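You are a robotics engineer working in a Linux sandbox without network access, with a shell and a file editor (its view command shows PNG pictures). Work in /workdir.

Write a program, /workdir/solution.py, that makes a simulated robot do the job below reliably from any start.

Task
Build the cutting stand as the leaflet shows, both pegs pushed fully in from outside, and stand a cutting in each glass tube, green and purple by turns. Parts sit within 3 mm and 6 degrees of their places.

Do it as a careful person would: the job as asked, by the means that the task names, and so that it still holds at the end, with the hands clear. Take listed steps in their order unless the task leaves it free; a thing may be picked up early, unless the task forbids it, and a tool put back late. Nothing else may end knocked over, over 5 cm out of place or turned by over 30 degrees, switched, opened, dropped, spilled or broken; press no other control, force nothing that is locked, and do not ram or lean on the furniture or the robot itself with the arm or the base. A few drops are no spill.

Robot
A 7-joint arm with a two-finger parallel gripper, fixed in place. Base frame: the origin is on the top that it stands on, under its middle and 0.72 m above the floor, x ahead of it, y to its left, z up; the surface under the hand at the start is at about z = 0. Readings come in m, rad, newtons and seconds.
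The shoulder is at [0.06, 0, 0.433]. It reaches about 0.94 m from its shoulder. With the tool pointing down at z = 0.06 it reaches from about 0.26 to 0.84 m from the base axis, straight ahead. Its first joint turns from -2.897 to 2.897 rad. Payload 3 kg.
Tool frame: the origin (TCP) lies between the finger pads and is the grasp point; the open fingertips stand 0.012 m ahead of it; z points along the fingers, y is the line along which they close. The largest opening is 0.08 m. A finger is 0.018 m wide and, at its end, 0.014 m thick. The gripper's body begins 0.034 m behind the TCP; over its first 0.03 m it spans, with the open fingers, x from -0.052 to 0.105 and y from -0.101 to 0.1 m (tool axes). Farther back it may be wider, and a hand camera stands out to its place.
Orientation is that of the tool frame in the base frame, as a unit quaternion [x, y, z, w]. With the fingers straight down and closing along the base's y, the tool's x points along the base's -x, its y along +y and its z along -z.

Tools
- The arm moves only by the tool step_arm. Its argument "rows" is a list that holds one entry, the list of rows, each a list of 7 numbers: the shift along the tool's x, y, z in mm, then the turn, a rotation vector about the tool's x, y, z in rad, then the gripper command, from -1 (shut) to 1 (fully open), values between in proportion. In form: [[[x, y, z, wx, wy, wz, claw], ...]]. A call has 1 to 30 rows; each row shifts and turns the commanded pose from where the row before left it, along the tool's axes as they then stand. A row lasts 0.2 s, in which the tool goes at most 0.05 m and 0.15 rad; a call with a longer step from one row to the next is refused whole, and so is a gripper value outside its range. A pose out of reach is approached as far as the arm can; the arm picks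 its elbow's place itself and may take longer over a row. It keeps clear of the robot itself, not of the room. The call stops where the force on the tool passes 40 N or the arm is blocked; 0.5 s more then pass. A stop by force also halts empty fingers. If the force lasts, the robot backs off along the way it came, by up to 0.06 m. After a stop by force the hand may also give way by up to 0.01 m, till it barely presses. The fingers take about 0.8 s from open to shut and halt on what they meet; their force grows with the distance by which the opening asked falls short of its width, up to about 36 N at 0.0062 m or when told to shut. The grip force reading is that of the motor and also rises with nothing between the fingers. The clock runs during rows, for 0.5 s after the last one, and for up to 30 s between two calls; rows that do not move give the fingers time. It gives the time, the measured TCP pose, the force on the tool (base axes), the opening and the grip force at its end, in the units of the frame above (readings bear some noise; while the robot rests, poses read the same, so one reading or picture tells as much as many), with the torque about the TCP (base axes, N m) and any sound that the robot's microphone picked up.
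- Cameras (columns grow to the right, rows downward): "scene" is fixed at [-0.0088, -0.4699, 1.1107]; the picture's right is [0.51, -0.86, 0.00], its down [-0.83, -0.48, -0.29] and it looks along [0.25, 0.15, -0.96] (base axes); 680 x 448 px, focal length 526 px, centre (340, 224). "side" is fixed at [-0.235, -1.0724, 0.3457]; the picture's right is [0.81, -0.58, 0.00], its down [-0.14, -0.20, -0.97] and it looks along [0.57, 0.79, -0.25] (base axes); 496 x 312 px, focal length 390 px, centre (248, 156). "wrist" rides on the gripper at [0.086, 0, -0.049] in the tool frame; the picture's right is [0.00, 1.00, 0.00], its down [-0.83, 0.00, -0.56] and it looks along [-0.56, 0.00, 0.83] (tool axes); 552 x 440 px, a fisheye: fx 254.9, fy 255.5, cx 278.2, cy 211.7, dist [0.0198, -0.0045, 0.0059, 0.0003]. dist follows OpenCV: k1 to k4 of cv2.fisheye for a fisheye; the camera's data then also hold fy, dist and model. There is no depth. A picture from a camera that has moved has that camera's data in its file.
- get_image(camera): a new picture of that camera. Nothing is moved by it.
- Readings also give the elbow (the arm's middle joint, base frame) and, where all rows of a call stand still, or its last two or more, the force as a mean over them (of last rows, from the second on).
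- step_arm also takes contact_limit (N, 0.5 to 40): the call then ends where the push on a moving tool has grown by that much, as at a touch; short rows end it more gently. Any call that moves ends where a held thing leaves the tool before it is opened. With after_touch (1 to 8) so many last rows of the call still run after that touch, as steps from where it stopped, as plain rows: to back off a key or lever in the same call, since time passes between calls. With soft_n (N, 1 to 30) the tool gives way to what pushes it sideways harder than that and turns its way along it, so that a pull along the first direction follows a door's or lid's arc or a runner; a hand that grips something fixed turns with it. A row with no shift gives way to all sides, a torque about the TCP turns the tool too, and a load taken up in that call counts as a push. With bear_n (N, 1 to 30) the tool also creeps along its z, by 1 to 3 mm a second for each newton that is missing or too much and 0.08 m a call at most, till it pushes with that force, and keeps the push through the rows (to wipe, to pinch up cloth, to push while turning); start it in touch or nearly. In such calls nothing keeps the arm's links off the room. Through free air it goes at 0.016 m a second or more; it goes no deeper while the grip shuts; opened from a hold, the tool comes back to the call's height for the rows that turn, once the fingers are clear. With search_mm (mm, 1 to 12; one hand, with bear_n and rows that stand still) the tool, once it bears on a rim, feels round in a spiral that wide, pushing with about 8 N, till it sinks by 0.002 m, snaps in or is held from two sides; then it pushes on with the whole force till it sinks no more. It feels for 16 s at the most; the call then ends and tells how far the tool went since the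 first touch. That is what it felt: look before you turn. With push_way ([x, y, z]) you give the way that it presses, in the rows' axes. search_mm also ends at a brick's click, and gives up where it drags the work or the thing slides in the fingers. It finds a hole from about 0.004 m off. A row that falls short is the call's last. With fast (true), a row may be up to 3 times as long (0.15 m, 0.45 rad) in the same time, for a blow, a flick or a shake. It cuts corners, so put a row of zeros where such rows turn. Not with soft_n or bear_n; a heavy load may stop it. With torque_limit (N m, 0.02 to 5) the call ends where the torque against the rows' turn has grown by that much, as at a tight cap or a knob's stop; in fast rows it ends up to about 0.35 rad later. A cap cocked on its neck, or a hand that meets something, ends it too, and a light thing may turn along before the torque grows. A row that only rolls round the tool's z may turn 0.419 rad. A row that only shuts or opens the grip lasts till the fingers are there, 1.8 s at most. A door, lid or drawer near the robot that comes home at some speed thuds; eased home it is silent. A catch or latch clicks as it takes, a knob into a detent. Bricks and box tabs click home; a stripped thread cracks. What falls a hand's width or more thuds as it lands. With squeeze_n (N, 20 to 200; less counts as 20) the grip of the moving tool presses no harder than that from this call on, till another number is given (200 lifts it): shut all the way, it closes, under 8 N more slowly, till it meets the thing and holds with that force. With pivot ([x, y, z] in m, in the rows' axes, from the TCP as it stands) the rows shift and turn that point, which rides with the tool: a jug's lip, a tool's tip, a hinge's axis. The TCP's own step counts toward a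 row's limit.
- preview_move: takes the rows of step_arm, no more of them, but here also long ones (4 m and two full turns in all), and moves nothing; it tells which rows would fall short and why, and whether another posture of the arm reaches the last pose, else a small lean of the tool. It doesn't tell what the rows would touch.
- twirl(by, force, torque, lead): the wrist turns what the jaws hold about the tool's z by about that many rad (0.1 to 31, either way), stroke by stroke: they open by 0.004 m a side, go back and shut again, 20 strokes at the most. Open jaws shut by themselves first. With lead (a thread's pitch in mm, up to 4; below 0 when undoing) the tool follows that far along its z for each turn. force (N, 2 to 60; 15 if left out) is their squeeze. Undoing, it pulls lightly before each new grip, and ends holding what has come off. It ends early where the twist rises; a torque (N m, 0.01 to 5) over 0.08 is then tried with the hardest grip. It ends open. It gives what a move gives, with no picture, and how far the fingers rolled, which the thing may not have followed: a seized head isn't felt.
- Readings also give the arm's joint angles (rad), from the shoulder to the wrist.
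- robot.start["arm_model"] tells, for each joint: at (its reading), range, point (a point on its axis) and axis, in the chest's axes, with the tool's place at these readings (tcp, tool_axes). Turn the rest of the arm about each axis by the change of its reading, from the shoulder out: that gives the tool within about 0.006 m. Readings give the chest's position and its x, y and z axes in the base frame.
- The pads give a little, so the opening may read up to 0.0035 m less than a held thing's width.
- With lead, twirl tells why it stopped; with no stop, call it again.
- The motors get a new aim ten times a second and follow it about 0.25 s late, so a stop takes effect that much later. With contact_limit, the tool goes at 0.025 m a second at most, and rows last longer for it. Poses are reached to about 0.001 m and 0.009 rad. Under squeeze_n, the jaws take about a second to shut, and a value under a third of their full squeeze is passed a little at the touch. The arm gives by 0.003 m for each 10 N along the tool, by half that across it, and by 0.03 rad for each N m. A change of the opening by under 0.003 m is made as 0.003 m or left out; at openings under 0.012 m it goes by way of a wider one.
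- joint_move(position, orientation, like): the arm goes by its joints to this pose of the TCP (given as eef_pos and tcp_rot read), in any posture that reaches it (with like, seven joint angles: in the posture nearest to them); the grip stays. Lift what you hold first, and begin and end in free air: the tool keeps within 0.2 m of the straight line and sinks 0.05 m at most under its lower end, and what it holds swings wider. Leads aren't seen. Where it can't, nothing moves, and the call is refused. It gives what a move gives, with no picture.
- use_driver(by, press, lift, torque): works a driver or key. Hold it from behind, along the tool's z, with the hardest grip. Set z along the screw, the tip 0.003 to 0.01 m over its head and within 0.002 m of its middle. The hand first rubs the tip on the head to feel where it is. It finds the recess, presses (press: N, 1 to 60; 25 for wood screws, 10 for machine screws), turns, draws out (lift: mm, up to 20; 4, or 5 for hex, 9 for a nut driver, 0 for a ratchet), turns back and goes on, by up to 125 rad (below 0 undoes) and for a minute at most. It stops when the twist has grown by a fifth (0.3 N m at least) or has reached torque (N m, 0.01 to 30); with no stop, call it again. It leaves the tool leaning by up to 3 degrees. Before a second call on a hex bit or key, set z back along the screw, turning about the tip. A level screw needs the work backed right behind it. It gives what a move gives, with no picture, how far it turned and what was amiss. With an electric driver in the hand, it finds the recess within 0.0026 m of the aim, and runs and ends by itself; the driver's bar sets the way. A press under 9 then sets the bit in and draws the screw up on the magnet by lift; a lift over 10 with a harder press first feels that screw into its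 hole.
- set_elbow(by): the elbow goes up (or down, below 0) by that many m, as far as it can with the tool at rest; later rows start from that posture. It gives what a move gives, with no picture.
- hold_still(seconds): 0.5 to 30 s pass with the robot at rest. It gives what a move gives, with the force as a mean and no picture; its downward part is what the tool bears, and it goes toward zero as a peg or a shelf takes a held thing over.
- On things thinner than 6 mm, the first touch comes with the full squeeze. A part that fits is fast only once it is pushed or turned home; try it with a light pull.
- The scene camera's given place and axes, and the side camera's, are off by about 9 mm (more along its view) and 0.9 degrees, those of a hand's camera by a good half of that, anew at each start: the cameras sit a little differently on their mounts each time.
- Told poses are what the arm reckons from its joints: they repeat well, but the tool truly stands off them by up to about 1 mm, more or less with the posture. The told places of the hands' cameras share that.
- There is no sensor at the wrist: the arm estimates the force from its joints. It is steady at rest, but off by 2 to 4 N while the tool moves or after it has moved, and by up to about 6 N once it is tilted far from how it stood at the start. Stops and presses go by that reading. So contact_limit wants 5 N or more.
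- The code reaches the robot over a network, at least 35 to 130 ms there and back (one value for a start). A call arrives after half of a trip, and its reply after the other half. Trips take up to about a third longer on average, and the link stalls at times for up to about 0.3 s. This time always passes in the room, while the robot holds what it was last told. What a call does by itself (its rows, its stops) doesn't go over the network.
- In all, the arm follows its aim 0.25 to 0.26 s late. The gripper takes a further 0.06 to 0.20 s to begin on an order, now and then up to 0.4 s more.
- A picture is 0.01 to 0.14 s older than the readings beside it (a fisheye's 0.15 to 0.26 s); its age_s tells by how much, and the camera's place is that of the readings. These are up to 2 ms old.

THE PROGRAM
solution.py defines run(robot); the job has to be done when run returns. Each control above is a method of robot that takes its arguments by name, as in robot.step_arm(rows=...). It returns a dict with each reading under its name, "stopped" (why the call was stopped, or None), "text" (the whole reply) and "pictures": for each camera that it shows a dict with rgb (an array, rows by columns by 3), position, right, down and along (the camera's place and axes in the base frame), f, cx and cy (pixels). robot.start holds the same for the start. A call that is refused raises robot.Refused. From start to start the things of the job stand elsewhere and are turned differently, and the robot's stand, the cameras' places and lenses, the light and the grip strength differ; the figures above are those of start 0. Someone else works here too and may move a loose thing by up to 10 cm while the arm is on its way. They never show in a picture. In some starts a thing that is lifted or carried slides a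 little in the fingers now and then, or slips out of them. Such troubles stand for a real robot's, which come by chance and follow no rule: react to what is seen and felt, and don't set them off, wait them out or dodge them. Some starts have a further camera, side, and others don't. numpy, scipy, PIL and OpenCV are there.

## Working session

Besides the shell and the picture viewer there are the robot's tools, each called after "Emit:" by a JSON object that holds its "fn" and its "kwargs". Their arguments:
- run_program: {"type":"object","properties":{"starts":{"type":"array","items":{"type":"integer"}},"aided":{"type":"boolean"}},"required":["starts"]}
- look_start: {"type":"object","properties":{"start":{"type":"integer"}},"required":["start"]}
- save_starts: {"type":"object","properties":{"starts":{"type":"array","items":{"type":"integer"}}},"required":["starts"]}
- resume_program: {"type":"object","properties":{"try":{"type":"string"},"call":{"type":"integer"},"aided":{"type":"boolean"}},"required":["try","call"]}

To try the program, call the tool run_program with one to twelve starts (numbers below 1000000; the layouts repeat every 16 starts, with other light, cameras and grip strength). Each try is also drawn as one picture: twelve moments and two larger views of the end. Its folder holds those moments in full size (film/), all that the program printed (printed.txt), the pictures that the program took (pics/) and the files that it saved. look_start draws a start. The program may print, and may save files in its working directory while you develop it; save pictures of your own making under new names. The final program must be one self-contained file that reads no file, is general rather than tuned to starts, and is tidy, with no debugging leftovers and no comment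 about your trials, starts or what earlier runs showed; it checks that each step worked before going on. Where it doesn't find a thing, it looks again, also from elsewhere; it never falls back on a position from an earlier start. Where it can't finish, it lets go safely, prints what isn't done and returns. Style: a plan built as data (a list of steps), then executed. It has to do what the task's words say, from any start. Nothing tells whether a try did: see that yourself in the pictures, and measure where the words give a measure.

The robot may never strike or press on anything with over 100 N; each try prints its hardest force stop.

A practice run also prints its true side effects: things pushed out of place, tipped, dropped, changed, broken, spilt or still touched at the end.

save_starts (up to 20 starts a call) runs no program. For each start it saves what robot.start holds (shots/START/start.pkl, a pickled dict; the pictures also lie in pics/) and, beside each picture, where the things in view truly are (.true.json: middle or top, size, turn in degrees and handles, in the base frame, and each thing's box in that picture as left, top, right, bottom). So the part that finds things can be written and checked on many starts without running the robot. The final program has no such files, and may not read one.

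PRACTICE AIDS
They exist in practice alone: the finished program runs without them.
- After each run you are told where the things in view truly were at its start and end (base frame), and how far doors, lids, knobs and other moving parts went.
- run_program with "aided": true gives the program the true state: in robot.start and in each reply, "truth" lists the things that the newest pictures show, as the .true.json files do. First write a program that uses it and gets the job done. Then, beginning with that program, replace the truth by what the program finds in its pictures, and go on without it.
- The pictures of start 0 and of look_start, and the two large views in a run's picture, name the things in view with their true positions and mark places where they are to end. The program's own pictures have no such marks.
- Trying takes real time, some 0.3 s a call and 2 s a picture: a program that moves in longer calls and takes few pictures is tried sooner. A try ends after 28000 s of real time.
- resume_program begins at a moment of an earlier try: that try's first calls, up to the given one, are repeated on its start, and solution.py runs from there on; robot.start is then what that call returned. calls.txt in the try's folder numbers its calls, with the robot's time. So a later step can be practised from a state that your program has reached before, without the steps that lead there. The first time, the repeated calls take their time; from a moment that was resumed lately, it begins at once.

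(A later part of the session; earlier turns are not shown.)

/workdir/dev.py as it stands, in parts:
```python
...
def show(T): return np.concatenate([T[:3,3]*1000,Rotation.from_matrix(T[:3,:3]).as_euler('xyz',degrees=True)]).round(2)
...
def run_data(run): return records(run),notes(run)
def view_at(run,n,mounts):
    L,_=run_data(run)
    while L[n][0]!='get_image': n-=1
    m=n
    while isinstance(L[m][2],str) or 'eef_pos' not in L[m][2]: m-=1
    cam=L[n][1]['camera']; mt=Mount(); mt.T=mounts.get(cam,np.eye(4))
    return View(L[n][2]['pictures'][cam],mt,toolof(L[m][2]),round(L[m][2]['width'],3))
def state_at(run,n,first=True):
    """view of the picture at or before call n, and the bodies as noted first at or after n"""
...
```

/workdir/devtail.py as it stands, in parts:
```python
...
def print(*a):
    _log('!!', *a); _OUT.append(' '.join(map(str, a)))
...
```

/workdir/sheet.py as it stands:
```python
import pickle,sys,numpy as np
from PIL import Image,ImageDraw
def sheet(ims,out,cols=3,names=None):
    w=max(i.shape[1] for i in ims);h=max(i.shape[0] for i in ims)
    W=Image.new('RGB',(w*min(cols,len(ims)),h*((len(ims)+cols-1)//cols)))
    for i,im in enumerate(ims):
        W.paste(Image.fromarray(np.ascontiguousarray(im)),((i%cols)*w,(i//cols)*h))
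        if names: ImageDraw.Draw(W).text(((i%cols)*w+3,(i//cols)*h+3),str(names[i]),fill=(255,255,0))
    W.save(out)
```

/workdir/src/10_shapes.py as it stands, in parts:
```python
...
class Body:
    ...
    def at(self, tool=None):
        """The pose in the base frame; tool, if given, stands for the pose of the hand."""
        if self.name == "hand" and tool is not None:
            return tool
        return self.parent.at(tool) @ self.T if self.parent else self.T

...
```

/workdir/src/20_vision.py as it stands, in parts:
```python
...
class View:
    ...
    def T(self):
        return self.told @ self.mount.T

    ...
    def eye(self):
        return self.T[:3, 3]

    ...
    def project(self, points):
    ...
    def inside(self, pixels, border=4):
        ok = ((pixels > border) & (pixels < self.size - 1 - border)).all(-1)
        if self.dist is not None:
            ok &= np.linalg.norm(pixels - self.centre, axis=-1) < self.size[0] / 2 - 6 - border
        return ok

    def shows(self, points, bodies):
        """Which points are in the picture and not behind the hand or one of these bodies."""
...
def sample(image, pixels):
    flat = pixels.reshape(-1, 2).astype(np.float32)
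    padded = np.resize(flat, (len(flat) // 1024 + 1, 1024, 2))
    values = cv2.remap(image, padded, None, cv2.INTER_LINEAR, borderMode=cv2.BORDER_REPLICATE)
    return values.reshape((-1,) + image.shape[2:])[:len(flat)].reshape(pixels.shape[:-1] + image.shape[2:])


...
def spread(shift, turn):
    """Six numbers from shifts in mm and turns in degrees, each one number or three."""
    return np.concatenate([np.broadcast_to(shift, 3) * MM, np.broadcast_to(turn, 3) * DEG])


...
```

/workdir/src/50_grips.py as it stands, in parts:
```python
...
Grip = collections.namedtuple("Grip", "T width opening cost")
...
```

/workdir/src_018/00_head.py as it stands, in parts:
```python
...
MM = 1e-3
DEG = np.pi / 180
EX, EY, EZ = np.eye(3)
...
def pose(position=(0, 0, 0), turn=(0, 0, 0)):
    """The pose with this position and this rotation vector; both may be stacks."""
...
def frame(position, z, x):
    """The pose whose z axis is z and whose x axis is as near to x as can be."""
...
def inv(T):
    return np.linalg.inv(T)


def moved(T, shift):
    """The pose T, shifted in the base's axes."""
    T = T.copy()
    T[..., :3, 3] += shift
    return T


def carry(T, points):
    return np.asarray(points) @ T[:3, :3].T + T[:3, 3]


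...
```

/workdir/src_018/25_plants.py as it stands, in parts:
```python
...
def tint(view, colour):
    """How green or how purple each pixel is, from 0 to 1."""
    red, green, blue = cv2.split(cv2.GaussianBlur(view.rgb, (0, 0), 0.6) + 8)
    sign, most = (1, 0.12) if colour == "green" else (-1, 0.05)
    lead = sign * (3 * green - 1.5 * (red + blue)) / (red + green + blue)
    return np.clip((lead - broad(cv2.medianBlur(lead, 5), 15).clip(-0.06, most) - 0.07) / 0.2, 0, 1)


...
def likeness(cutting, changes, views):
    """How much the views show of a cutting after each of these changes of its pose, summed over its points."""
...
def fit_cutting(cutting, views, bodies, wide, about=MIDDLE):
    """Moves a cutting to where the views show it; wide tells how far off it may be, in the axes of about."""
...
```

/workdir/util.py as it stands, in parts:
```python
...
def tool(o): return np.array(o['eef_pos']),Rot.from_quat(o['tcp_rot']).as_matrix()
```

View /workdir/v/ov.png

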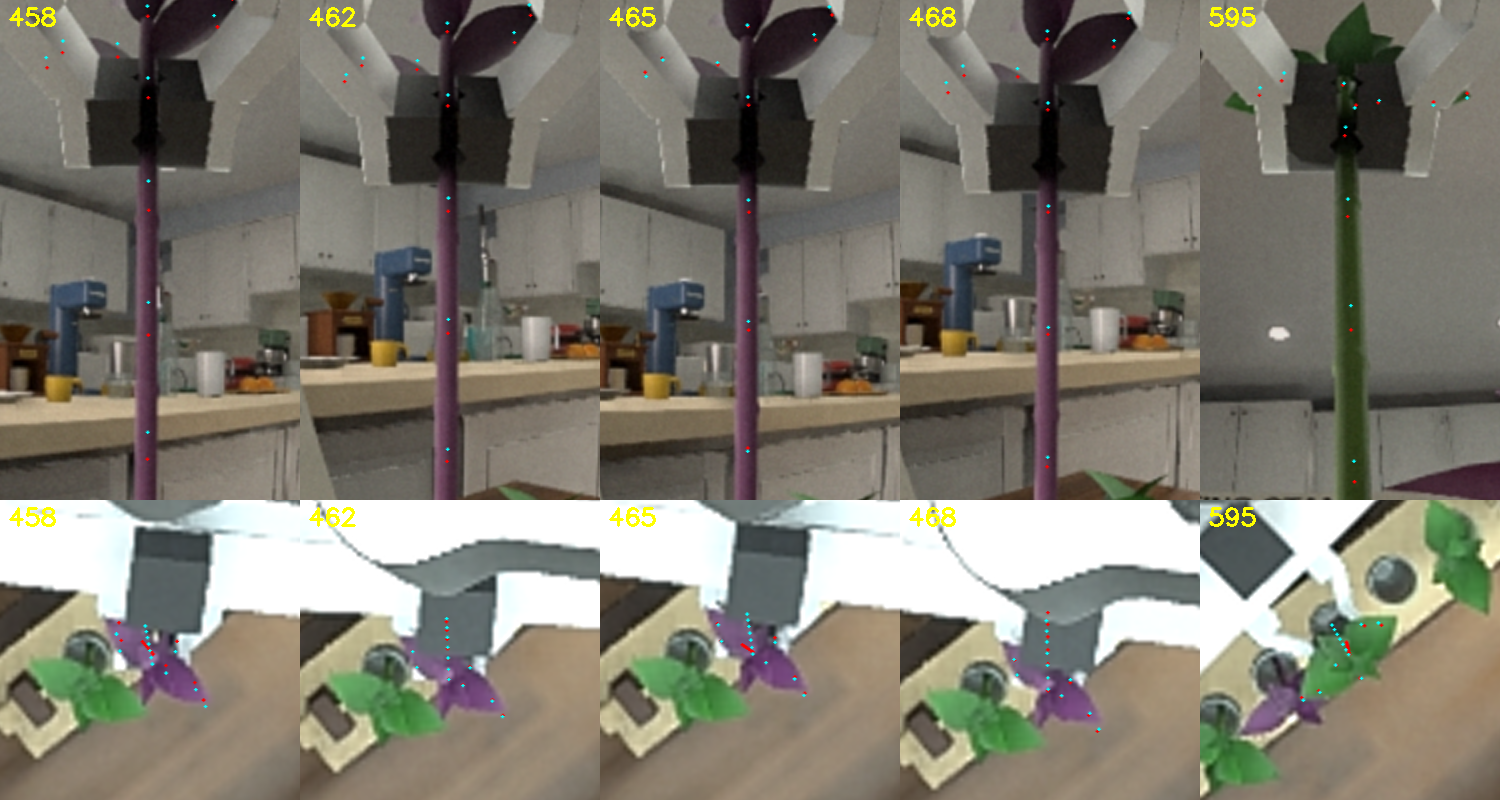

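```bash
cd /workdir && cat > t42.py <<'EOF'
from dev import *
for run in sys.argv[1:]:
    L,N=run_data(run); last=None
    for k,(n,tag,st) in enumerate(N):
        if tag.strip()!='held': continue
        _,B=state_at(run,n); p=[b for b in B if b.par=='hand']
        if not p or p[0].kind!='cutting': continue
        p=p[0]; v=view_at(run,n-1,st['mounts']); p.parent.T=v.tool; A=st['anchor']; g=Grip(*st['grip'])
        new=last is None or np.abs(A-last).max()>1e-9; last=A
        if new: print(); print(run[4:],n,p.name[0],'end vis',int(v.shows(carry(v.tool@A,[[0,0,0]]),[])[0]),end=' | '); c=0
        c+=1
        if c>2: continue
        p.T=A; l0=likeness(p,np.eye(4)[None],[v])[0]
        pads=frame(g.T[2,3]*EZ,EZ,np.cross(A[1,:3],EZ))
        fit_cutting(p,[v],B,spread([1,0.4,2],[0.7,2,8]),pads); l1=likeness(p,np.eye(4)[None],[v])[0]
        d=inv(pads)@inv(A)@p.T@pads
        print('%.0f>%.0f'%(l0,l1),show(d).round(1)[[0,2,4,5]],'tip',(carry(d@inv(pads),[0,0,0])*1e3).round(0)[:2],end=' | ')
EOF
python t42.py 024_start1 024_start4 024_start5 024_start9 024_start14 | sed 's/  */ /g'
```

```text
start1 632 g end vis 1 | 39>43 [-0.2 -0.9 2.8 -9.3] tip [-6. 0.] | 38>43 [-0.2 -1. 2.7 -9.4] tip [-5. 0.] | 
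start1 671 p end vis 1 | 30>39 [ 1.1 -1.8 -0.3 4.6] tip [ 2. -4.] | 31>39 [ 1.4 -1.4 -1. 4.6] tip [ 4. -4.] | 
start1 711 g end vis 0 | 29>37 [-0.2 1.2 -0.6 10.6] tip [1. 1.] | 27>36 [-1.1 1.5 -1. 8.6] tip [1. 1.] | 
start1 750 p end vis 0 | 23>32 [ 0.5 4.3 -7.1 -16.1] tip [15. 1.] | 21>28 [ 0.4 2.7 -5.6 -7.1] tip [12. 1.] | 
start1 809 g end vis 1 | 38>45 [-1.3 2.6 4.1 -3.2] tip [-10. 1.] | 34>45 [-1.9 2.3 5.2 -3.5] tip [-12. -0.] | 
start1 844 p end vis 0 | 28>33 [ 0.5 0.4 -1.9 13.4] tip [4. 0.] | 28>33 [ 0.6 -0.3 -2.4 14.8] tip [5. 0.] | 
start4 359 g end vis 1 | 28>41 [-1.5 2.8 -1.2 -3.2] tip [1. 1.] | 29>41 [-1.1 3.3 -0.9 -4.2] tip [1. 1.] | 
start4 399 p end vis 0 | 25>32 [-1. 1.5 -0.9 10.6] tip [1. 1.] | 23>31 [-1.2 1.7 -0.7 9.8] tip [0. 1.] | 
start4 439 g end vis 1 | 29>34 [ -0.1 -0.6 0.2 -15.6] tip [-0. 0.] | 29>34 [ 0. -0.4 0.3 -15.8] tip [-1. 0.] | 
start4 477 p end vis 1 | 25>35 [-1.5 -2.8 0.1 -4.4] tip [-2. -1.] | 27>35 [-1.5 -3. -0. -4.2] tip [-1. -1.] | 
start4 517 g end vis 1 | 38>47 [ 2.2 0.5 3.5 -11.4] tip [-3. 0.] | 36>44 [ 1.1 1. -2.4 -12.6] tip [5. 0.] | 
start5 414 g end vis 1 | 37>38 [-0.1 -0.2 2.1 -5.7] tip [-4. 0.] | 38>40 [ 1.9 -2.2 -0.9 -5.3] tip [4. 0.] | 
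start5 458 p end vis 1 | 29>32 [ 0.1 -3.8 0.9 -6.1] tip [-2. 0.] | 31>34 [-0.1 -2.8 1.2 -1.7] tip [-2. 0.] | 
start5 508 g end vis 1 | 35>39 [-1.5 3.8 1.8 -3.4] tip [-5. 1.] | 36>41 [-1.3 3.9 1.6 -3.2] tip [-4. 1.] | 
start5 545 p end vis 1 | 31>33 [-0.1 -0.4 -0.9 15.1] tip [ 2. -0.] | 30>33 [ 0.7 -2.3 -1.1 16.6] tip [ 3. -0.] | 
start5 588 g end vis 0 | 29>33 [ 0.5 3.4 -3.3 5.6] tip [ 7. -0.] | 28>33 [ 1.5 2.3 -4.1 2.6] tip [10. -0.] | 
start5 636 p end vis 1 | 31>38 [ 0.4 -3.2 4.5 -0.9] tip [-8. -0.] | 35>42 [ 0. -1.6 4.4 -0.8] tip [-8. -0.] | 
start5 773 g end vis 1 | 24>34 [ 1. -2. -0.9 4.2] tip [3. 1.] | 24>34 [ 0.9 -2.2 -1.1 3.4] tip [3. 1.] | 
start9 358 g end vis 1 | 41>43 [ 1. 1.6 1.2 -8.5] tip [-1. 0.] | 39>41 [ 0.9 1.1 0.4 -8.7] tip [0. 0.] | 
start9 401 p end vis 1 | 36>38 [ 0.5 1.5 0.6 -3. ] tip [-1. 0.] | 36>38 [ 0.7 -0.7 -1.1 -17.2] tip [ 3. -0.] | 
start9 440 g end vis 1 | 37>40 [-1. -0. 0.4 7.5] tip [-2. 0.] | 39>40 [-0.8 0.2 0.2 7.1] tip [-1. 0.] | 
start9 476 p end vis 1 | 32>35 [ 1.3 -3.5 -2.1 4.6] tip [ 5. -0.] | 32>34 [-0.7 1.5 -0.5 -1.6] tip [ 0. -0.] | 
start9 517 g end vis 1 | 45>52 [ 0.5 -0.7 -4.4 15.8] tip [4. 0.] | 
start9 580 g end vis 1 | 39>41 [-0.7 1.2 0.2 -0.6] tip [-1. -0.] | 38>41 [-0.5 2. 0.6 1.9] tip [-2. 0.] | 
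start14 397 g end vis 1 | 36>39 [ 1.3 -2.2 -0.1 -19.5] tip [ 2. -0.] | 36>39 [ 0.2 0. 0.2 -18.8] tip [-0. -0.] | 
start14 460 p end vis 1 | 28>29 [ 0.2 -0.6 -1.6 0.1] tip [1. 0.] | 
start14 494 p end vis 1 | 34>37 [ 0.8 -1. -0.6 -12. ] tip [ 2. -0.] | 35>38 [ 0.4 -1. -0.7 -11.1] tip [ 2. -0.] | 
start14 531 g end vis 1 | 35>39 [ 0.4 -1.3 0. 8.7] tip [0. 1.] | 35>39 [-0. -1.9 0.4 8.2] tip [-1. -0.] | 
start14 572 p end vis 1 | 31>36 [ 2.5 -2. 1.7 -0.3] tip [-1. -0.] | 31>34 [ 1.2 -2.8 0.5 -2.3] tip [0. 0.] | 
start14 721 g end vis 1 | 33>41 [ 1.3 -1.5 3.3 -9.3] tip [-0. -0.] | 
start14 754 g end vis 0 | 35>38 [-2.5 2.9 -1.2 5.2] tip [-0. 0.] | 34>37 [-2.7 2. -2.5 0.7] tip [2. 0.] | 
```

```bash
cd /workdir && cat > t42.py <<'EOF'
from dev import *
import dev
def ends(p,changes,v):
    P=p.at(v.tool)@changes; z=np.arange(-7.5,8)*MM
    pts=np.outer(z,EZ)@P[:,:3,:3].transpose(0,2,1)+P[:,None,:3,3]; px=v.project(pts)
    return (sample(tint(v,p.colour),px)*np.sign(z)).sum(1)*v.inside(px).all(1)
for run in sys.argv[1:]:
    L,N=run_data(run); last=None
    for k,(n,tag,st) in enumerate(N):
        if tag.strip()!='held': continue
        _,B=state_at(run,n); p=[b for b in B if b.par=='hand']
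        if not p or p[0].kind!='cutting': continue
        p=p[0]; v=view_at(run,n-1,st['mounts']); p.parent.T=v.tool; A=st['anchor']; g=Grip(*st['grip'])
        new=last is None or np.abs(A-last).max()>1e-9; last=A
        if new: print(); print(run[4:],n,p.name[0],'tilt',round(np.degrees(np.arccos(-A[2,2]))),'cam',round(-A[0,2],1),end=' | '); c=0
        c+=1
        if c>2: continue
        pads=frame(g.T[2,3]*EZ,EZ,np.cross(A[1,:3],EZ)); p.T=A
        fit_cutting(p,[v],B,spread([.5,0.4,3],[0.7,.1,10]),pads); sag=(inv(A)@p.T)[2,3]*1e3
        p.T=moved(p.T,-sag*MM*p.T[:3,2])
        ang=np.arange(-25,25.1,.5); sc=ends(p,pads@pose(turn=np.outer(ang*DEG,EY))@inv(pads),v)
        zz=np.arange(-25,25.1,.5); s2=ends(p,pose(np.outer(zz*MM,EZ)),v)
        print('sag %.1f pivot %.1f (%.1f) or sag %.1f (%.1f)'%(sag,ang[sc.argmax()],sc.max(),zz[s2.argmax()],s2.max()),end=' | ')
EOF
python t42.py 024_start1 024_start4 024_start5 024_start9 024_start14 | sed 's/  */ /g'
```

```text
start1 632 g tilt 60 cam 0.9 | sag -0.9 pivot 4.0 (7.6) or sag -6.5 (7.8) | sag -0.4 pivot 4.5 (7.9) or sag -6.0 (7.8) | 
start1 671 p tilt 59 cam -0.9 | sag -3.2 pivot -4.5 (1.2) or sag -25.0 (0.0) | sag -1.9 pivot -4.5 (1.3) or sag -25.0 (0.0) | 
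start1 711 g tilt 75 cam 1.0 | sag 1.5 pivot -8.5 (1.6) or sag -25.0 (0.0) | sag 2.0 pivot -8.5 (0.7) or sag -25.0 (0.0) | 
start1 750 p tilt 90 cam 1.0 | sag 4.9 pivot -25.0 (0.0) or sag -25.0 (-0.0) | sag -0.0 pivot -25.0 (0.0) or sag -25.0 (0.0) | 
start1 809 g tilt 91 cam -1.0 | sag 2.3 pivot 2.0 (4.7) or sag 14.0 (5.1) | sag 1.8 pivot 6.0 (4.2) or sag 25.0 (1.2) | 
start1 844 p tilt 75 cam 1.0 | sag 2.1 pivot -25.0 (0.0) or sag 16.0 (0.0) | sag 1.3 pivot -25.0 (0.0) or sag -25.0 (0.0) | 
start4 359 g tilt 60 cam 0.9 | sag 4.0 pivot -0.5 (7.7) or sag 0.5 (7.7) | sag 4.1 pivot -0.5 (7.7) or sag 0.5 (7.6) | 
start4 399 p tilt 75 cam 1.0 | sag -0.5 pivot -25.0 (0.0) or sag 11.5 (0.1) | sag -0.3 pivot -25.0 (0.0) or sag 10.5 (0.1) | 
start4 439 g tilt 60 cam -0.9 | sag -1.0 pivot 24.5 (5.8) or sag -25.0 (0.0) | sag -0.6 pivot 24.5 (5.3) or sag -25.0 (0.0) | 
start4 477 p tilt 60 cam -0.9 | sag -3.8 pivot 20.5 (4.7) or sag -25.0 (0.0) | sag -4.9 pivot 20.0 (4.2) or sag -25.0 (0.0) | 
start4 517 g tilt 90 cam 1.0 | sag 1.2 pivot 2.5 (8.0) or sag 0.5 (8.0) | sag 2.0 pivot 2.0 (8.0) or sag 0.5 (8.0) | 
start5 414 g tilt 60 cam 0.9 | sag -3.9 pivot 2.5 (6.8) or sag -3.0 (7.0) | sag -0.2 pivot 0.0 (7.8) or sag 0.0 (7.8) | 
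start5 458 p tilt 60 cam 0.9 | sag -4.6 pivot 4.0 (7.8) or sag -5.5 (7.8) | sag -4.0 pivot 4.0 (7.8) or sag -5.0 (7.9) | 
start5 508 g tilt 60 cam 0.9 | sag 5.6 pivot 0.5 (7.7) or sag -0.5 (7.8) | sag 4.1 pivot -0.5 (7.8) or sag 0.5 (8.0) | 
start5 545 p tilt 60 cam 0.9 | sag -0.5 pivot 0.0 (7.7) or sag -0.5 (7.8) | sag -1.2 pivot 0.5 (7.5) or sag -1.0 (7.8) | 
start5 588 g tilt 90 cam 1.0 | sag 5.2 pivot -25.0 (0.0) or sag -25.0 (0.0) | sag 5.3 pivot -25.0 (0.0) or sag -25.0 (0.0) | 
start5 636 p tilt 45 cam -0.7 | sag -3.0 pivot 4.5 (3.0) or sag -1.0 (0.2) | sag -4.9 pivot 4.0 (2.4) or sag -25.0 (0.0) | 
start5 773 g tilt 75 cam 1.0 | sag -2.1 pivot -7.5 (0.9) or sag -25.0 (0.0) | sag -2.2 pivot -13.5 (3.2) or sag -25.0 (0.0) | 
start9 358 g tilt 60 cam 0.9 | sag 1.6 pivot -0.5 (7.8) or sag 1.0 (7.8) | sag 0.5 pivot -0.5 (7.9) or sag 0.5 (7.9) | 
start9 401 p tilt 60 cam 0.9 | sag 0.8 pivot 0.0 (7.7) or sag 0.0 (7.7) | sag 0.2 pivot 0.0 (7.7) or sag 0.0 (7.7) | 
start9 440 g tilt 75 cam 1.0 | sag -0.6 pivot -5.0 (0.0) or sag 5.5 (1.0) | sag 0.1 pivot -5.0 (2.6) or sag 6.0 (1.1) | 
start9 476 p tilt 45 cam 0.7 | sag 2.0 pivot -0.5 (7.6) or sag 0.5 (7.6) | sag 1.7 pivot -0.5 (7.8) or sag 1.0 (7.8) | 
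start9 517 g tilt 81 cam -1.0 | sag -0.2 pivot -6.5 (7.3) or sag -17.0 (6.9) | 
start9 580 g tilt 60 cam 0.9 | sag 1.0 pivot 0.0 (7.9) or sag 0.0 (7.9) | sag 1.2 pivot 0.0 (7.7) or sag 0.0 (7.7) | 
start14 397 g tilt 60 cam 0.9 | sag -0.3 pivot 1.0 (8.0) or sag -1.0 (7.9) | sag -0.1 pivot 1.0 (7.9) or sag -1.0 (7.8) | 
start14 460 p tilt 85 cam -1.0 | sag -2.9 pivot -3.0 (6.7) or sag -4.0 (6.5) | 
start14 494 p tilt 60 cam 0.9 | sag -0.6 pivot 0.5 (7.9) or sag -0.5 (7.8) | sag -1.0 pivot 0.5 (7.7) or sag -1.0 (7.9) | 
start14 531 g tilt 58 cam -0.8 | sag -1.6 pivot -18.5 (2.9) or sag -25.0 (0.0) | sag -1.9 pivot 13.5 (1.1) or sag -25.0 (0.0) | 
start14 572 p tilt 44 cam -0.7 | sag -2.0 pivot 0.5 (3.4) or sag -9.0 (3.1) | sag -1.5 pivot 0.5 (2.6) or sag -5.5 (2.6) | 
start14 721 g tilt 80 cam 1.0 | sag -1.9 pivot -5.5 (8.0) or sag -1.5 (8.0) | 
start14 754 g tilt 75 cam 1.0 | sag 0.9 pivot -8.0 (2.4) or sag -25.0 (0.0) | sag -0.3 pivot -8.0 (2.2) or sag -25.0 (0.0) | 
```

```bash
cd /workdir && ls && wc -l src/* && cat build.sh && cat devtail.py && cat lg.sh && cat ed.py
```

```text
ba0.py
ba1.py
build.sh
cal0.npy
cal7.npy
dev.py
devtail.py
dims.py
dims2.py
dims3.py
ed.py
fit7.pkl
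kin.py
lg.sh
lib0.py
mkres.py
ov.py
pics
restore.py
runs
scenecal.pkl
sheet.py
shots
solution.py
src
src_008
src_018
start0
t1.py
t10.py
t11.py
t12.py
t13.py
t14.py
t15.py
t16.py
t17.py
t18.py
t19.py
t2.py
t20.py
t21.py
t22.py
t23.py
t24.py
t25.py
t26.py
t27.py
t28.py
t29.py
t3.py
t30.py
t31.py
t32.py
t33.py
t34.py
t35.py
t36.py
t37.py
t38.py
t39.py
t4.py
t40.py
t41.py
t42.py
t5.py
t6.py
t7.py
t8.py
t9.py
top.py
util.py
v
x1.py
x2.py
x3.py
x4.py
   100 src/00_head.py
   301 src/10_shapes.py
   302 src/20_vision.py
   160 src/25_plants.py
   281 src/30_reach.py
   110 src/40_arm.py
   124 src/50_grips.py
   196 src/55_plan.py
   335 src/70_bench.py
   313 src/75_work.py
   232 src/80_job.py
    71 src/90_run.py
  2525 total
#!/bin/bash
cd /workdir
if [ "$1" = final ]; then cat src/*.py | grep -v '# dev$' > solution.py; else cat src/*.py devtail.py > solution.py; fi
[ -n "$2" ] && cat $2 >> solution.py
python -c "import ast;ast.parse(open('solution.py').read())" && wc -l solution.py


# dev recorder
import pickle as _pickle, time as _time, traceback as _tb
np.set_printoptions(precision=2, suppress=True, linewidth=200)
_S = {'n': 0, 'bench': None, 't': 0}
import builtins as _bi, warnings as _w; _w.simplefilter("ignore", UserWarning)
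def _log(*a):
    with open('log.txt', 'a') as f: _bi.print(*a, file=f)
_OUT = []
def print(*a):
    _log('!!', *a); _OUT.append(' '.join(map(str, a)))
def show(T): return np.concatenate([T[:3, 3] * 1000, Rotation.from_matrix(T[:3, :3]).as_euler('xyz', degrees=True)]).round(2)
def _state(bench):
    every = list(dict.fromkeys(bench.bodies + bench.parts)); w = _S.get('worker')
    return dict(known=[b in bench.bodies for b in every], homes=[(every.index(b), T) for b, T in w.homes.items()], opening=bench.arm.opening,
                grip=None if w.grip is None else tuple(w.grip), anchor=w.anchor, way_out=w.way_out, step=_S.get('step'), aim=bench.arm.aim,
                bodies=[(b.name, b.kind, b.colour, b.at().copy(), b.T.copy(), b.parent.name if b.parent else None) for b in every],
                mounts={k: m.T.copy() for k, m in bench.arm.mounts.items()}, tool=bench.arm.T.copy())
def note(*a):
    _log(f'[{_S["n"]}]', *a)
    if _S['bench'] is not None:
        with open('notes.pkl', 'ab') as f: _pickle.dump((_S['n'], str(a[0]), _state(_S['bench'])), f)
_CAP = 9
def checkpoint(worker, step):
    if len(_OUT) > _CAP: raise RuntimeError('cap')
    _S['bench'] = worker.bench; _S['worker'] = worker; _S['step'] = [(i, j) for i, st in enumerate(PLAN) for j, x in enumerate(st) if x is step][0]
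    note('=== step', step[0], 't', _S['t'], 'cpu', round(_time.process_time()))
class _Rec:
    def __init__(s, r):
        s.r, s.start, s.Refused, s.f = r, r.start, r.Refused, open('rec.pkl', 'wb')
        _pickle.dump(('start', {}, dict(r.start)), s.f)
    def __getattr__(s, name):
        def call(**kw):
            _S['n'] += 1
            try:
                out = getattr(s.r, name)(**kw)
            except s.Refused as e:
                _pickle.dump((name, kw, str(e)), s.f); s.f.flush(); _log(f'  [{_S["n"]}] REFUSED {name}: {e}'); raise
            _pickle.dump((name, kw, dict(out)), s.f); s.f.flush()
            _S['t'] = out.get('time_s', _S['t'])
            if name != 'get_image' and out.get('stopped'): _log(f'  [{_S["n"]}] STOP {out["stopped"].replace("stopped in ", "").replace(": the force on the tool changed by as much as was asked; the commanded pose now lies on the row" + chr(39) + "s line, as far along as the tool got", " touch")} F={out.get("force")}')
            if name != 'get_image' and 'sound' in out.get('text', ''): _log(f'  [{_S["n"]}]', [l for l in out['text'].split('\n') if 'sound' in l])
            return out
        return call
_run = run
def run(robot):
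    t = _time.time()
    try:
        _run(_Rec(robot))
    except Exception:
        print(_tb.format_exc())
    _bi.print(len(_OUT), 'messages; last:', ' | '.join(x[-400:] if 'Traceback' in x else x[:90] for x in _OUT[-2:]), 'real', round(_time.time() - t))
#!/bin/bash
# lg.sh run from to : compact log
f=$(ls -d /workdir/runs/$1*|head -1); f=$( [ -f $f/log.txt ] && echo $f/log.txt || echo $f/printed.txt )
sed -E 's/t=[0-9.]+ step_arm stopped: stopped in (row [0-9]+): the force on the tool changed.*got/STOP \1/; s/Match\(share=([0-9]\.[0-9]{1,2})[0-9]*, count=([0-9]+)\)/\1 \2/; s/Match\(share=np.float64\(([0-9]\.[0-9]{1,2})[0-9]*\), count=([0-9]+)\)/\1 \2/; s/ +/ /g; s/\[ /[/g; s/ \]/]/g' $f | awk -v a=${2:-0} -v b=${3:-99999} '{ if (match($0,/^ ?\[[0-9]+\]/)) { n=substr($0,RSTART,RLENGTH); gsub(/[^0-9]/,"",n); n+=0 } if (n>=a && n<=b) print }'
def edit(p,*pairs):
    import glob
    p=glob.glob('/workdir/src/'+p+'*')[0]
    s=open(p).read()
    for a,b in pairs:
        assert s.count(a)==1,(p,a,s.count(a))
        s=s.replace(a,b)
    open(p,'w').write(s)
def between(p,a,b,new):
    import glob
    p=glob.glob('/workdir/src/'+p+'*')[0]
    s=open(p).read()
    assert s.count(a)==1,(p,a,s.count(a))
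    i=s.index(a); j=s.index(b,i) if b else len(s)
    open(p,'w').write(s[:i]+new+s[j:])
```

```bash
cd /workdir && cat src/00* src/10*
```

```text
"""Builds the cutting stand, fills it with glass tubes and stands a cutting in each tube."""
import collections
import contextlib
import copy
import functools
import heapq
import itertools

import cv2
import numpy as np
from scipy.optimize import least_squares
from scipy.spatial.transform import Rotation

MM = 1e-3
DEG = np.pi / 180
EX, EY, EZ = np.eye(3)


class Trouble(Exception):
    """A step didn't work out; it may be tried again."""


# ---------------------------------------------------------------- poses (4 x 4, metres)

def unit(v):
    v = np.asarray(v, float)
    return v / np.maximum(np.linalg.norm(v, axis=-1, keepdims=True), 1e-12)


def pose(position=(0, 0, 0), turn=(0, 0, 0)):
    """The pose with this position and this rotation vector; both may be stacks."""
    position, turn = np.broadcast_arrays(np.asarray(position, float), np.asarray(turn, float))
    T = np.zeros(position.shape[:-1] + (4, 4))
    T[..., :3, :3] = Rotation.from_rotvec(turn.reshape(-1, 3).copy()).as_matrix().reshape(turn.shape + (3,))
    T[..., :3, 3] = position
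    T[..., 3, 3] = 1
    return T


def turned(yaw):
    return pose(turn=np.multiply.outer(yaw, EZ))


def spot(x, y, z, yaw=0.0):
    """A pose from mm and degrees."""
    return pose(np.array([x, y, z]) * MM, yaw * DEG * EZ)


def frame(position, z, x):
    """The pose whose z axis is z and whose x axis is as near to x as can be."""
    z = unit(z)
    x = unit(x - z * np.dot(x, z))
    T = np.eye(4)
    T[:3] = np.column_stack([x, np.cross(z, x), z, position])
    return T


def inv(T):
    return np.linalg.inv(T)


def moved(T, shift):
    """The pose T, shifted in the base's axes."""
    T = T.copy()
    T[..., :3, 3] += shift
    return T


def carry(T, points):
    return np.asarray(points) @ T[:3, :3].T + T[:3, 3]


def twist(T):
    """Shift and rotation vector of a pose, as six numbers."""
    return np.concatenate([T[:3, 3], Rotation.from_matrix(T[:3, :3]).as_rotvec()])


def gap(A, B):
    """Distance and angle between two poses."""
    d = twist(inv(A) @ B)
    return np.linalg.norm(d[:3]), np.linalg.norm(d[3:])


def blend(A, B, share):
    d = twist(inv(A) @ B)
    return A @ pose(np.multiply.outer(share, d[:3]), np.multiply.outer(share, d[3:]))


def heading(angle):
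    return np.array([np.cos(angle), np.sin(angle), 0.0])


def yaw_of(T):
    return np.arctan2(T[1, 0], T[0, 0])


def steps(reach, step):
    """Offsets from -reach to reach, the small ones first."""
    count = int(round(reach / step))
    return np.array(sorted(np.arange(-count, count + 1) * step, key=abs))


# ---------------------------------------------------------------- shapes of the things

class Shape:
    """Solid blocks, and the edges that show in a picture. Sizes are given in mm."""

    SAMPLES = np.linspace(-0.4, 0.4, 5)

    def __init__(self, piece=7.0, opaque=True):
        self.piece, self.opaque = piece, opaque
        self.points = np.zeros((0, 5, 3))
        self.outward = np.zeros((0, 3))
        self.blocks, self.bores, self.rods, self.feet = [], [], [], []

    def _add(self, points, outward):
        self.points = np.concatenate([self.points, points * MM])
        self.outward = np.concatenate([self.outward, np.broadcast_to(unit(outward), (len(points), 3))])

    def _shares(self, length, least=1):
        count = max(least, int(round(length / self.piece)))
        return (np.arange(count)[:, None] + 0.5 + self.SAMPLES) / count

    def line(self, a, b, outward):
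        a, b = np.array(a, float), np.array(b, float)
        trim = unit(b - a) * min(1.0, 0.1 * np.linalg.norm(b - a))
        a, b = a + trim, b - trim
        self._add(a + self._shares(np.linalg.norm(b - a))[..., None] * (b - a), outward)
        return self

    def ring(self, centre, radius, radial, axial, axis=2):
        """A circle round an axis; its edge faces outward by these shares of the radius and of the axis."""
        angle = 2 * np.pi * self._shares(2 * np.pi * radius, 12)
        spoke = np.roll(np.stack([0 * angle, np.cos(angle), np.sin(angle)], -1), axis, -1)
        self._add(np.array(centre) + radius * spoke, radial * spoke[:, 2] + axial * np.eye(3)[axis])
        return self

    def oblong(self, centre, half, axis, radial, axial):
        """A rectangle square to an axis."""
        axes = np.eye(3)
        for i, j in itertools.permutations([k for k in range(3) if k != axis]):
            for side in (-1, 1):
                middle = np.array(centre) + side * half[i] * axes[i]
                self.line(middle - half[j] * axes[j], middle + half[j] * axes[j],
                          radial * side * axes[i] + axial * axes[axis])
        return self

    def solid(self, low, high):
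        low, high = np.array(low) * MM, np.array(high) * MM
        self.blocks.append(np.concatenate([(low + high) / 2, (high - low) / 2]))
        return self

    def box(self, low, high, foot=True):
        """A block with its edges; foot tells whether the lower ones are among them."""
        low, high = np.array(low, float), np.array(high, float)
        centre, half = (low + high) / 2, (high - low) / 2
        for side in (1, -1) if foot else (1,):
            self.oblong(centre + side * half[2] * EZ, half, 2, 1, side)
        for sx, sy in itertools.product((-1, 1), repeat=2):
            corner = centre + half * [sx, sy, 0]
            self.line(corner - half[2] * EZ, corner + half[2] * EZ, [sx, sy, 0])
        return self.solid(low, high)

    def bore(self, centre, half, axis, is_round, sides=(-1, 1)):
        """A hole in the last block."""
        centre = np.array(centre, float)
        for side in sides:
            mouth = centre + side * half[axis] * np.eye(3)[axis]
            if is_round:
                self.ring(mouth, half[0], -1, side)
            else:
                self.oblong(mouth, half, axis, -1, side)
        self.bores.append((len(self.blocks) - 1, centre * MM, np.array(half) * MM, is_round))
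        return self

    def rod(self, a, b, radius, facing=(0, 0, 0)):
        """A cylinder, or the quarter of one that faces this way, of which the outlines show."""
        a, b = np.array(a, float), np.array(b, float)
        spine = a + self._shares(np.linalg.norm(b - a))[..., None] * (b - a)
        self.rods.append((spine * MM, unit(b - a), radius * MM, unit(facing)))
        return self

    def cushion(self, centre, half, fillet):
        """A block with rounded edges."""
        centre, core = np.array(centre), np.array(half) - fillet
        for axis, *sides in itertools.product(range(3), (-1, 1), (-1, 1)):
            facing, along = np.roll([0, *sides], axis), np.eye(3)[axis]
            self.rod(centre + core * (facing - along), centre + core * (facing + along), fillet, facing)
        return self.solid(centre - core - 0.7 * fillet, centre + core + 0.7 * fillet)

    def foot(self, radius, fillet):
        """The rounded lower end of a cylinder that stands on the origin."""
        self.feet.append((np.pi * self._shares(np.pi * radius, 8)[..., None], radius * MM, fillet * MM))
        return self

    def radius(self):
        return max(np.linalg.norm(np.abs(block[:3]) + block[3:]) for block in self.blocks)

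    def edges(self, eye):
        """Pieces of edge, five points each, and their outward directions, for an eye at this place."""
        points, outward = [self.points], [self.outward]
        for spine, axis, radius, facing in self.rods:
            away = eye - spine[0, 0]
            away = away - axis * (away @ axis)
            share = min(radius / np.linalg.norm(away), 0.99)
            for side in (-1, 1):
                normal = share * unit(away) + side * np.sqrt(1 - share ** 2) * np.cross(axis, unit(away))
                if (normal - 0.68 * facing) @ facing >= 0:
                    points.append(spine + radius * normal)
                    outward.append(np.tile(normal, (len(spine), 1)))
        for angle, radius, fillet in self.feet:
            side = unit(np.cross(eye, EZ))
            normal = np.cos(angle) * side + np.sin(angle) * np.cross(unit(eye), side)
            points.append((radius - fillet) * unit(normal * [1, 1, 0]) + fillet * (normal + EZ))
            outward.append(normal[:, 2])
        return np.concatenate(points), np.concatenate(outward)

    def hides(self, eye, points):
        """Which points lie behind the blocks for an eye at this place."""
        hidden = np.zeros(len(points), bool)
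        ray = points - eye
        ray[np.abs(ray) < 1e-9] = 1e-9
        for index, block in enumerate(self.blocks):
            a, b = (block[:3] - block[3:] - eye) / ray, (block[:3] + block[3:] - eye) / ray
            near, far = np.minimum(a, b).max(1).clip(0), np.maximum(a, b).min(1).clip(None, 1)
            hit = near < far
            if not hit.any():
                continue
            passage = eye + np.stack([near, far])[..., None] * ray
            for owner, centre, half, is_round in self.bores:
                if owner == index:
                    off = np.abs(passage - centre) / (half + 1e-5)
                    inside = off.max(-1) < 1
                    if is_round:
                        inside &= np.hypot(off[..., 0], off[..., 1]) < 1
                    hit &= ~inside.all(0)
            hidden |= hit
        return hidden


HOLES = np.arange(-2, 3) * 40.0     # mm along the stand
RACK_HOLES = np.arange(-2, 3) * 50.0
END_AT = 118.0
BASE_TOP, CUP_DEPTH = 22.0, 4.0
TENON, LOW_SEAT, TOP_SEAT, END_TOP, PEG_HEIGHT = 18.0, 24.0, 66.0, 101.0, 84.3
RAIL_THICK = 10.0
TUBE_LENGTH, TUBE_RADIUS = 115.0, 12.4
STEM_LENGTH, STEM_RADIUS, LEAF_AT = 157.0, 2.5, 130.0
SHEET = 8.0                         # the tray and the board are this thick


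def base_shape():
    """Origin in the middle of the top, x along it."""
    s = Shape().box([-138, -42, -BASE_TOP], [138, 42, 0], foot=False)
    for x in (-END_AT, END_AT):
        s.bore([x, 0, -10], [6.3, 15.5, 10], 2, False, sides=(1,))
    for x in HOLES:
        s.bore([x, 0, -CUP_DEPTH / 2], [13.5, 13.5, CUP_DEPTH / 2], 2, True, sides=(1,))
    return s


def rail_shape(slot):
    """Origin in the middle of the rail, x along it."""
    half = RAIL_THICK / 2
    s = Shape().box([-138, -28, -half], [138, 28, half])
    for x in (-END_AT, END_AT):
        s.bore([x, 0, 0], [6.3, slot / 2, half], 2, False)
    for x in HOLES:
        s.bore([x, 0, 0], [13, 13, half], 2, True)
    return s


def end_shape():
    """Origin between the shoulders that rest on the base, x through the thickness, z up."""
    s, half = Shape(5.0), 5.9
    profile = [(0, -TENON), (15, -TENON), (15, 0), (26, 0), (26, LOW_SEAT), (20, LOW_SEAT), (20, TOP_SEAT),
               (14, TOP_SEAT), (14, END_TOP - 2.5), (11.6, END_TOP), (0, END_TOP)]
    for side in (-1, 1):
        corners = np.array([(0, side * y, z) for y, z in profile])
        normals = side * np.cross(unit(np.diff(corners, axis=0)), EX)
        for a, b, normal in zip(corners, corners[1:], normals):
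            for face in (-1, 1):
                s.line(a + half * face * EX, b + half * face * EX, normal + face * EX)
        for corner, before, after in zip(corners[1:], normals, normals[1:]):
            s.line(corner - half * EX, corner + half * EX, before + after)
    for width, low, high in ((15, -TENON, 0), (26, 0, LOW_SEAT), (20, LOW_SEAT, TOP_SEAT),
                             (11.6, END_TOP - 2.5, END_TOP), (14, TOP_SEAT, END_TOP - 2.5)):
        s.solid([-half, -width, low], [half, width, high])
    return s.bore([0, 0, PEG_HEIGHT], [half, 4.5, 4.4], 0, False)


def peg_shape():
    """Origin where the shaft leaves the head, x along the shaft."""
    s = Shape(4.0).cushion([-8, 0, 0], [8, 7, 7], 2).rod([1, 0, 0], [20.5, 0, 0], 4.1)
    s.ring([20.5, 0, 0], 4.1, 1, 0, axis=0).ring([24, 0, 0], 2.8, 0.3, 1, axis=0)
    return s.solid([0, -2.8, -2.8], [23.7, 2.8, 2.8])


def tube_shape():
    """Origin in the middle of the bottom, z up."""
    s = Shape(opaque=False).rod([0, 0, 10], [0, 0, TUBE_LENGTH - 5], TUBE_RADIUS).foot(TUBE_RADIUS, 10)
    s.ring([0, 0, TUBE_LENGTH], 13.5, 1, 1).ring([0, 0, TUBE_LENGTH], 12, -1, 1)
    return s.solid([-TUBE_RADIUS, -TUBE_RADIUS, 0], [TUBE_RADIUS, TUBE_RADIUS, TUBE_LENGTH])


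def cutting_shape():
    """Origin at the cut end, z along the stem, y along the wide pair of leaves."""
    s = Shape(opaque=False).solid([-STEM_RADIUS, -STEM_RADIUS, 0], [STEM_RADIUS, STEM_RADIUS, LEAF_AT])
    s.solid([-10, -22, LEAF_AT], [10, 22, LEAF_AT + 12]).solid([-4, -34, LEAF_AT + 5], [4, 34, LEAF_AT + 12])
    return s.solid([-16, -10, LEAF_AT + 13], [16, 10, STEM_LENGTH])


def sheet_shape(half, low, high):
    """A flat sheet with rounded corners."""
    s = Shape(10.0).solid([-half, low, 0], [half, high, SHEET])
    for y, side in ((low, -1), (high, 1)):
        s.line([15 - half, y, SHEET], [half - 15, y, SHEET], [0, side, 1])
        s.line([side * half, low + 15, SHEET], [side * half, high - 15, SHEET], [side, 0, 1])
    return s


def board_shape():
    """Origin on the table under the middle of the tubes' rack, x along it, y towards the cuttings' rack."""
    s = sheet_shape(130, -75, 205).box([-122, 100, SHEET], [122, 130, 58]).box([-122, -20, SHEET], [122, 20, 48])
    for x in RACK_HOLES:
        s.bore([x, 0, 28], [13.4, 13.4, 20], 2, True, sides=(1,))
    return s


def tray_shape():
    """Origin on the table under the lower rail's place, x along the rails, y away from the ends' holder."""
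    s = sheet_shape(140, -134.5, 125.5).box([-30, -110, SHEET], [120, -70.5, 26])
    for x in (-62, 62):
        s.solid([x - 4, -35, SHEET], [x + 4, 122, 14.5])
    return s.solid([-127, -81, SHEET], [-55, -73, 10.5])


LEAFLET_LEAN = pose([0, 0, 0.003], -30 * DEG * EX)


def leaflet_shape():
    """Origin in the middle of the lower edge, z up the page, y behind it, where its prop and foot are."""
    s = Shape(14.0).solid([-210, 0, 0], [210, 170, 297]).oblong([0, 0, 148.5], [210, 0, 148.5], 1, 1, -1)
    s.oblong([101.5, 0, 46], [91, 0, 28], 1, 0, -1)
    for height in (96, 183, 269):
        s.line([-200, 0, height], [200, 0, height], -EY)
    return s


def counter_shape():
    """The kitchen counter with what stands on it, in the board's axes."""
    return Shape(opaque=False).solid([-345, 424, 0], [900, 1200, 185]).solid([-345, 680, 0], [900, 1200, 450])


def mounting_shape():
    """The robot's plate with the pedestal and the pole, and the arm's foot, in the base frame."""
    s = Shape().solid([-198, -131, 68], [147, 217, 100]).solid([-195, 138, 100], [-131, 202, 1200])
    for x, y in ((110, 45), (85, 85), (45, 110)):
        s.solid([-x, -y, 0], [x, y, 68])
    return s.solid([-102, -96, 100], [90, 96, 190]).solid([-30, -62, 100], [130, 62, 250])


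def table_shape():
    return Shape(opaque=False).solid([-2000, -2000, -200], [2000, 2000, 0])


@functools.lru_cache(None)
def hand_shape(opening, camera=True):
    """The fingers, the body with its box, the flange and the camera, in the tool's axes."""
    s, y = Shape(), opening / MM / 2
    for inner, outer, low, high in ((0, 14, -6, 12), (7, 22, -18, -4), (12, 27, -36, -16)):
        s.solid([-9.5, y + inner, low], [9.5, y + outer, high]).solid([-9.5, -y - outer, low], [9.5, -y - inner, high])
    s.solid([-23, -103, -60], [23, 103, -34]).solid([-32, -105, -125], [32, 105, -60])
    s.solid([-53, -18, -84], [-23, 18, -37]).solid([-75, -75, -152], [45, 45, -108])
    return s.solid([68, -17, -88], [110, 17, -38]).solid([28, -7, -102], [80, 7, -68]) if camera else s


class Body:
    """A thing with its pose T: in the base frame, or in the axes of the body that it rides on."""

    def __init__(self, name, shape, T=None, parent=None, kind=None, colour=None):
        self.name, self.shape, self.kind, self.colour = name, shape, kind or name, colour
        self.T, self.parent = np.eye(4) if T is None else T, parent

    def chain(self):
        """The body itself and all that carry it."""
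        return [self] + (self.parent.chain() if self.parent else [])

    def at(self, tool=None):
        """The pose in the base frame; tool, if given, stands for the pose of the hand."""
        if self.name == "hand" and tool is not None:
            return tool
        return self.parent.at(tool) @ self.T if self.parent else self.T

    def ride(self, parent):
        """Stays where it is, but goes with this body from now on."""
        T = self.at()
        self.parent, self.T = parent, inv(parent.at()) @ T if parent else T

    def put(self, T):
        self.T = inv(self.parent.at()) @ T if self.parent else T
```

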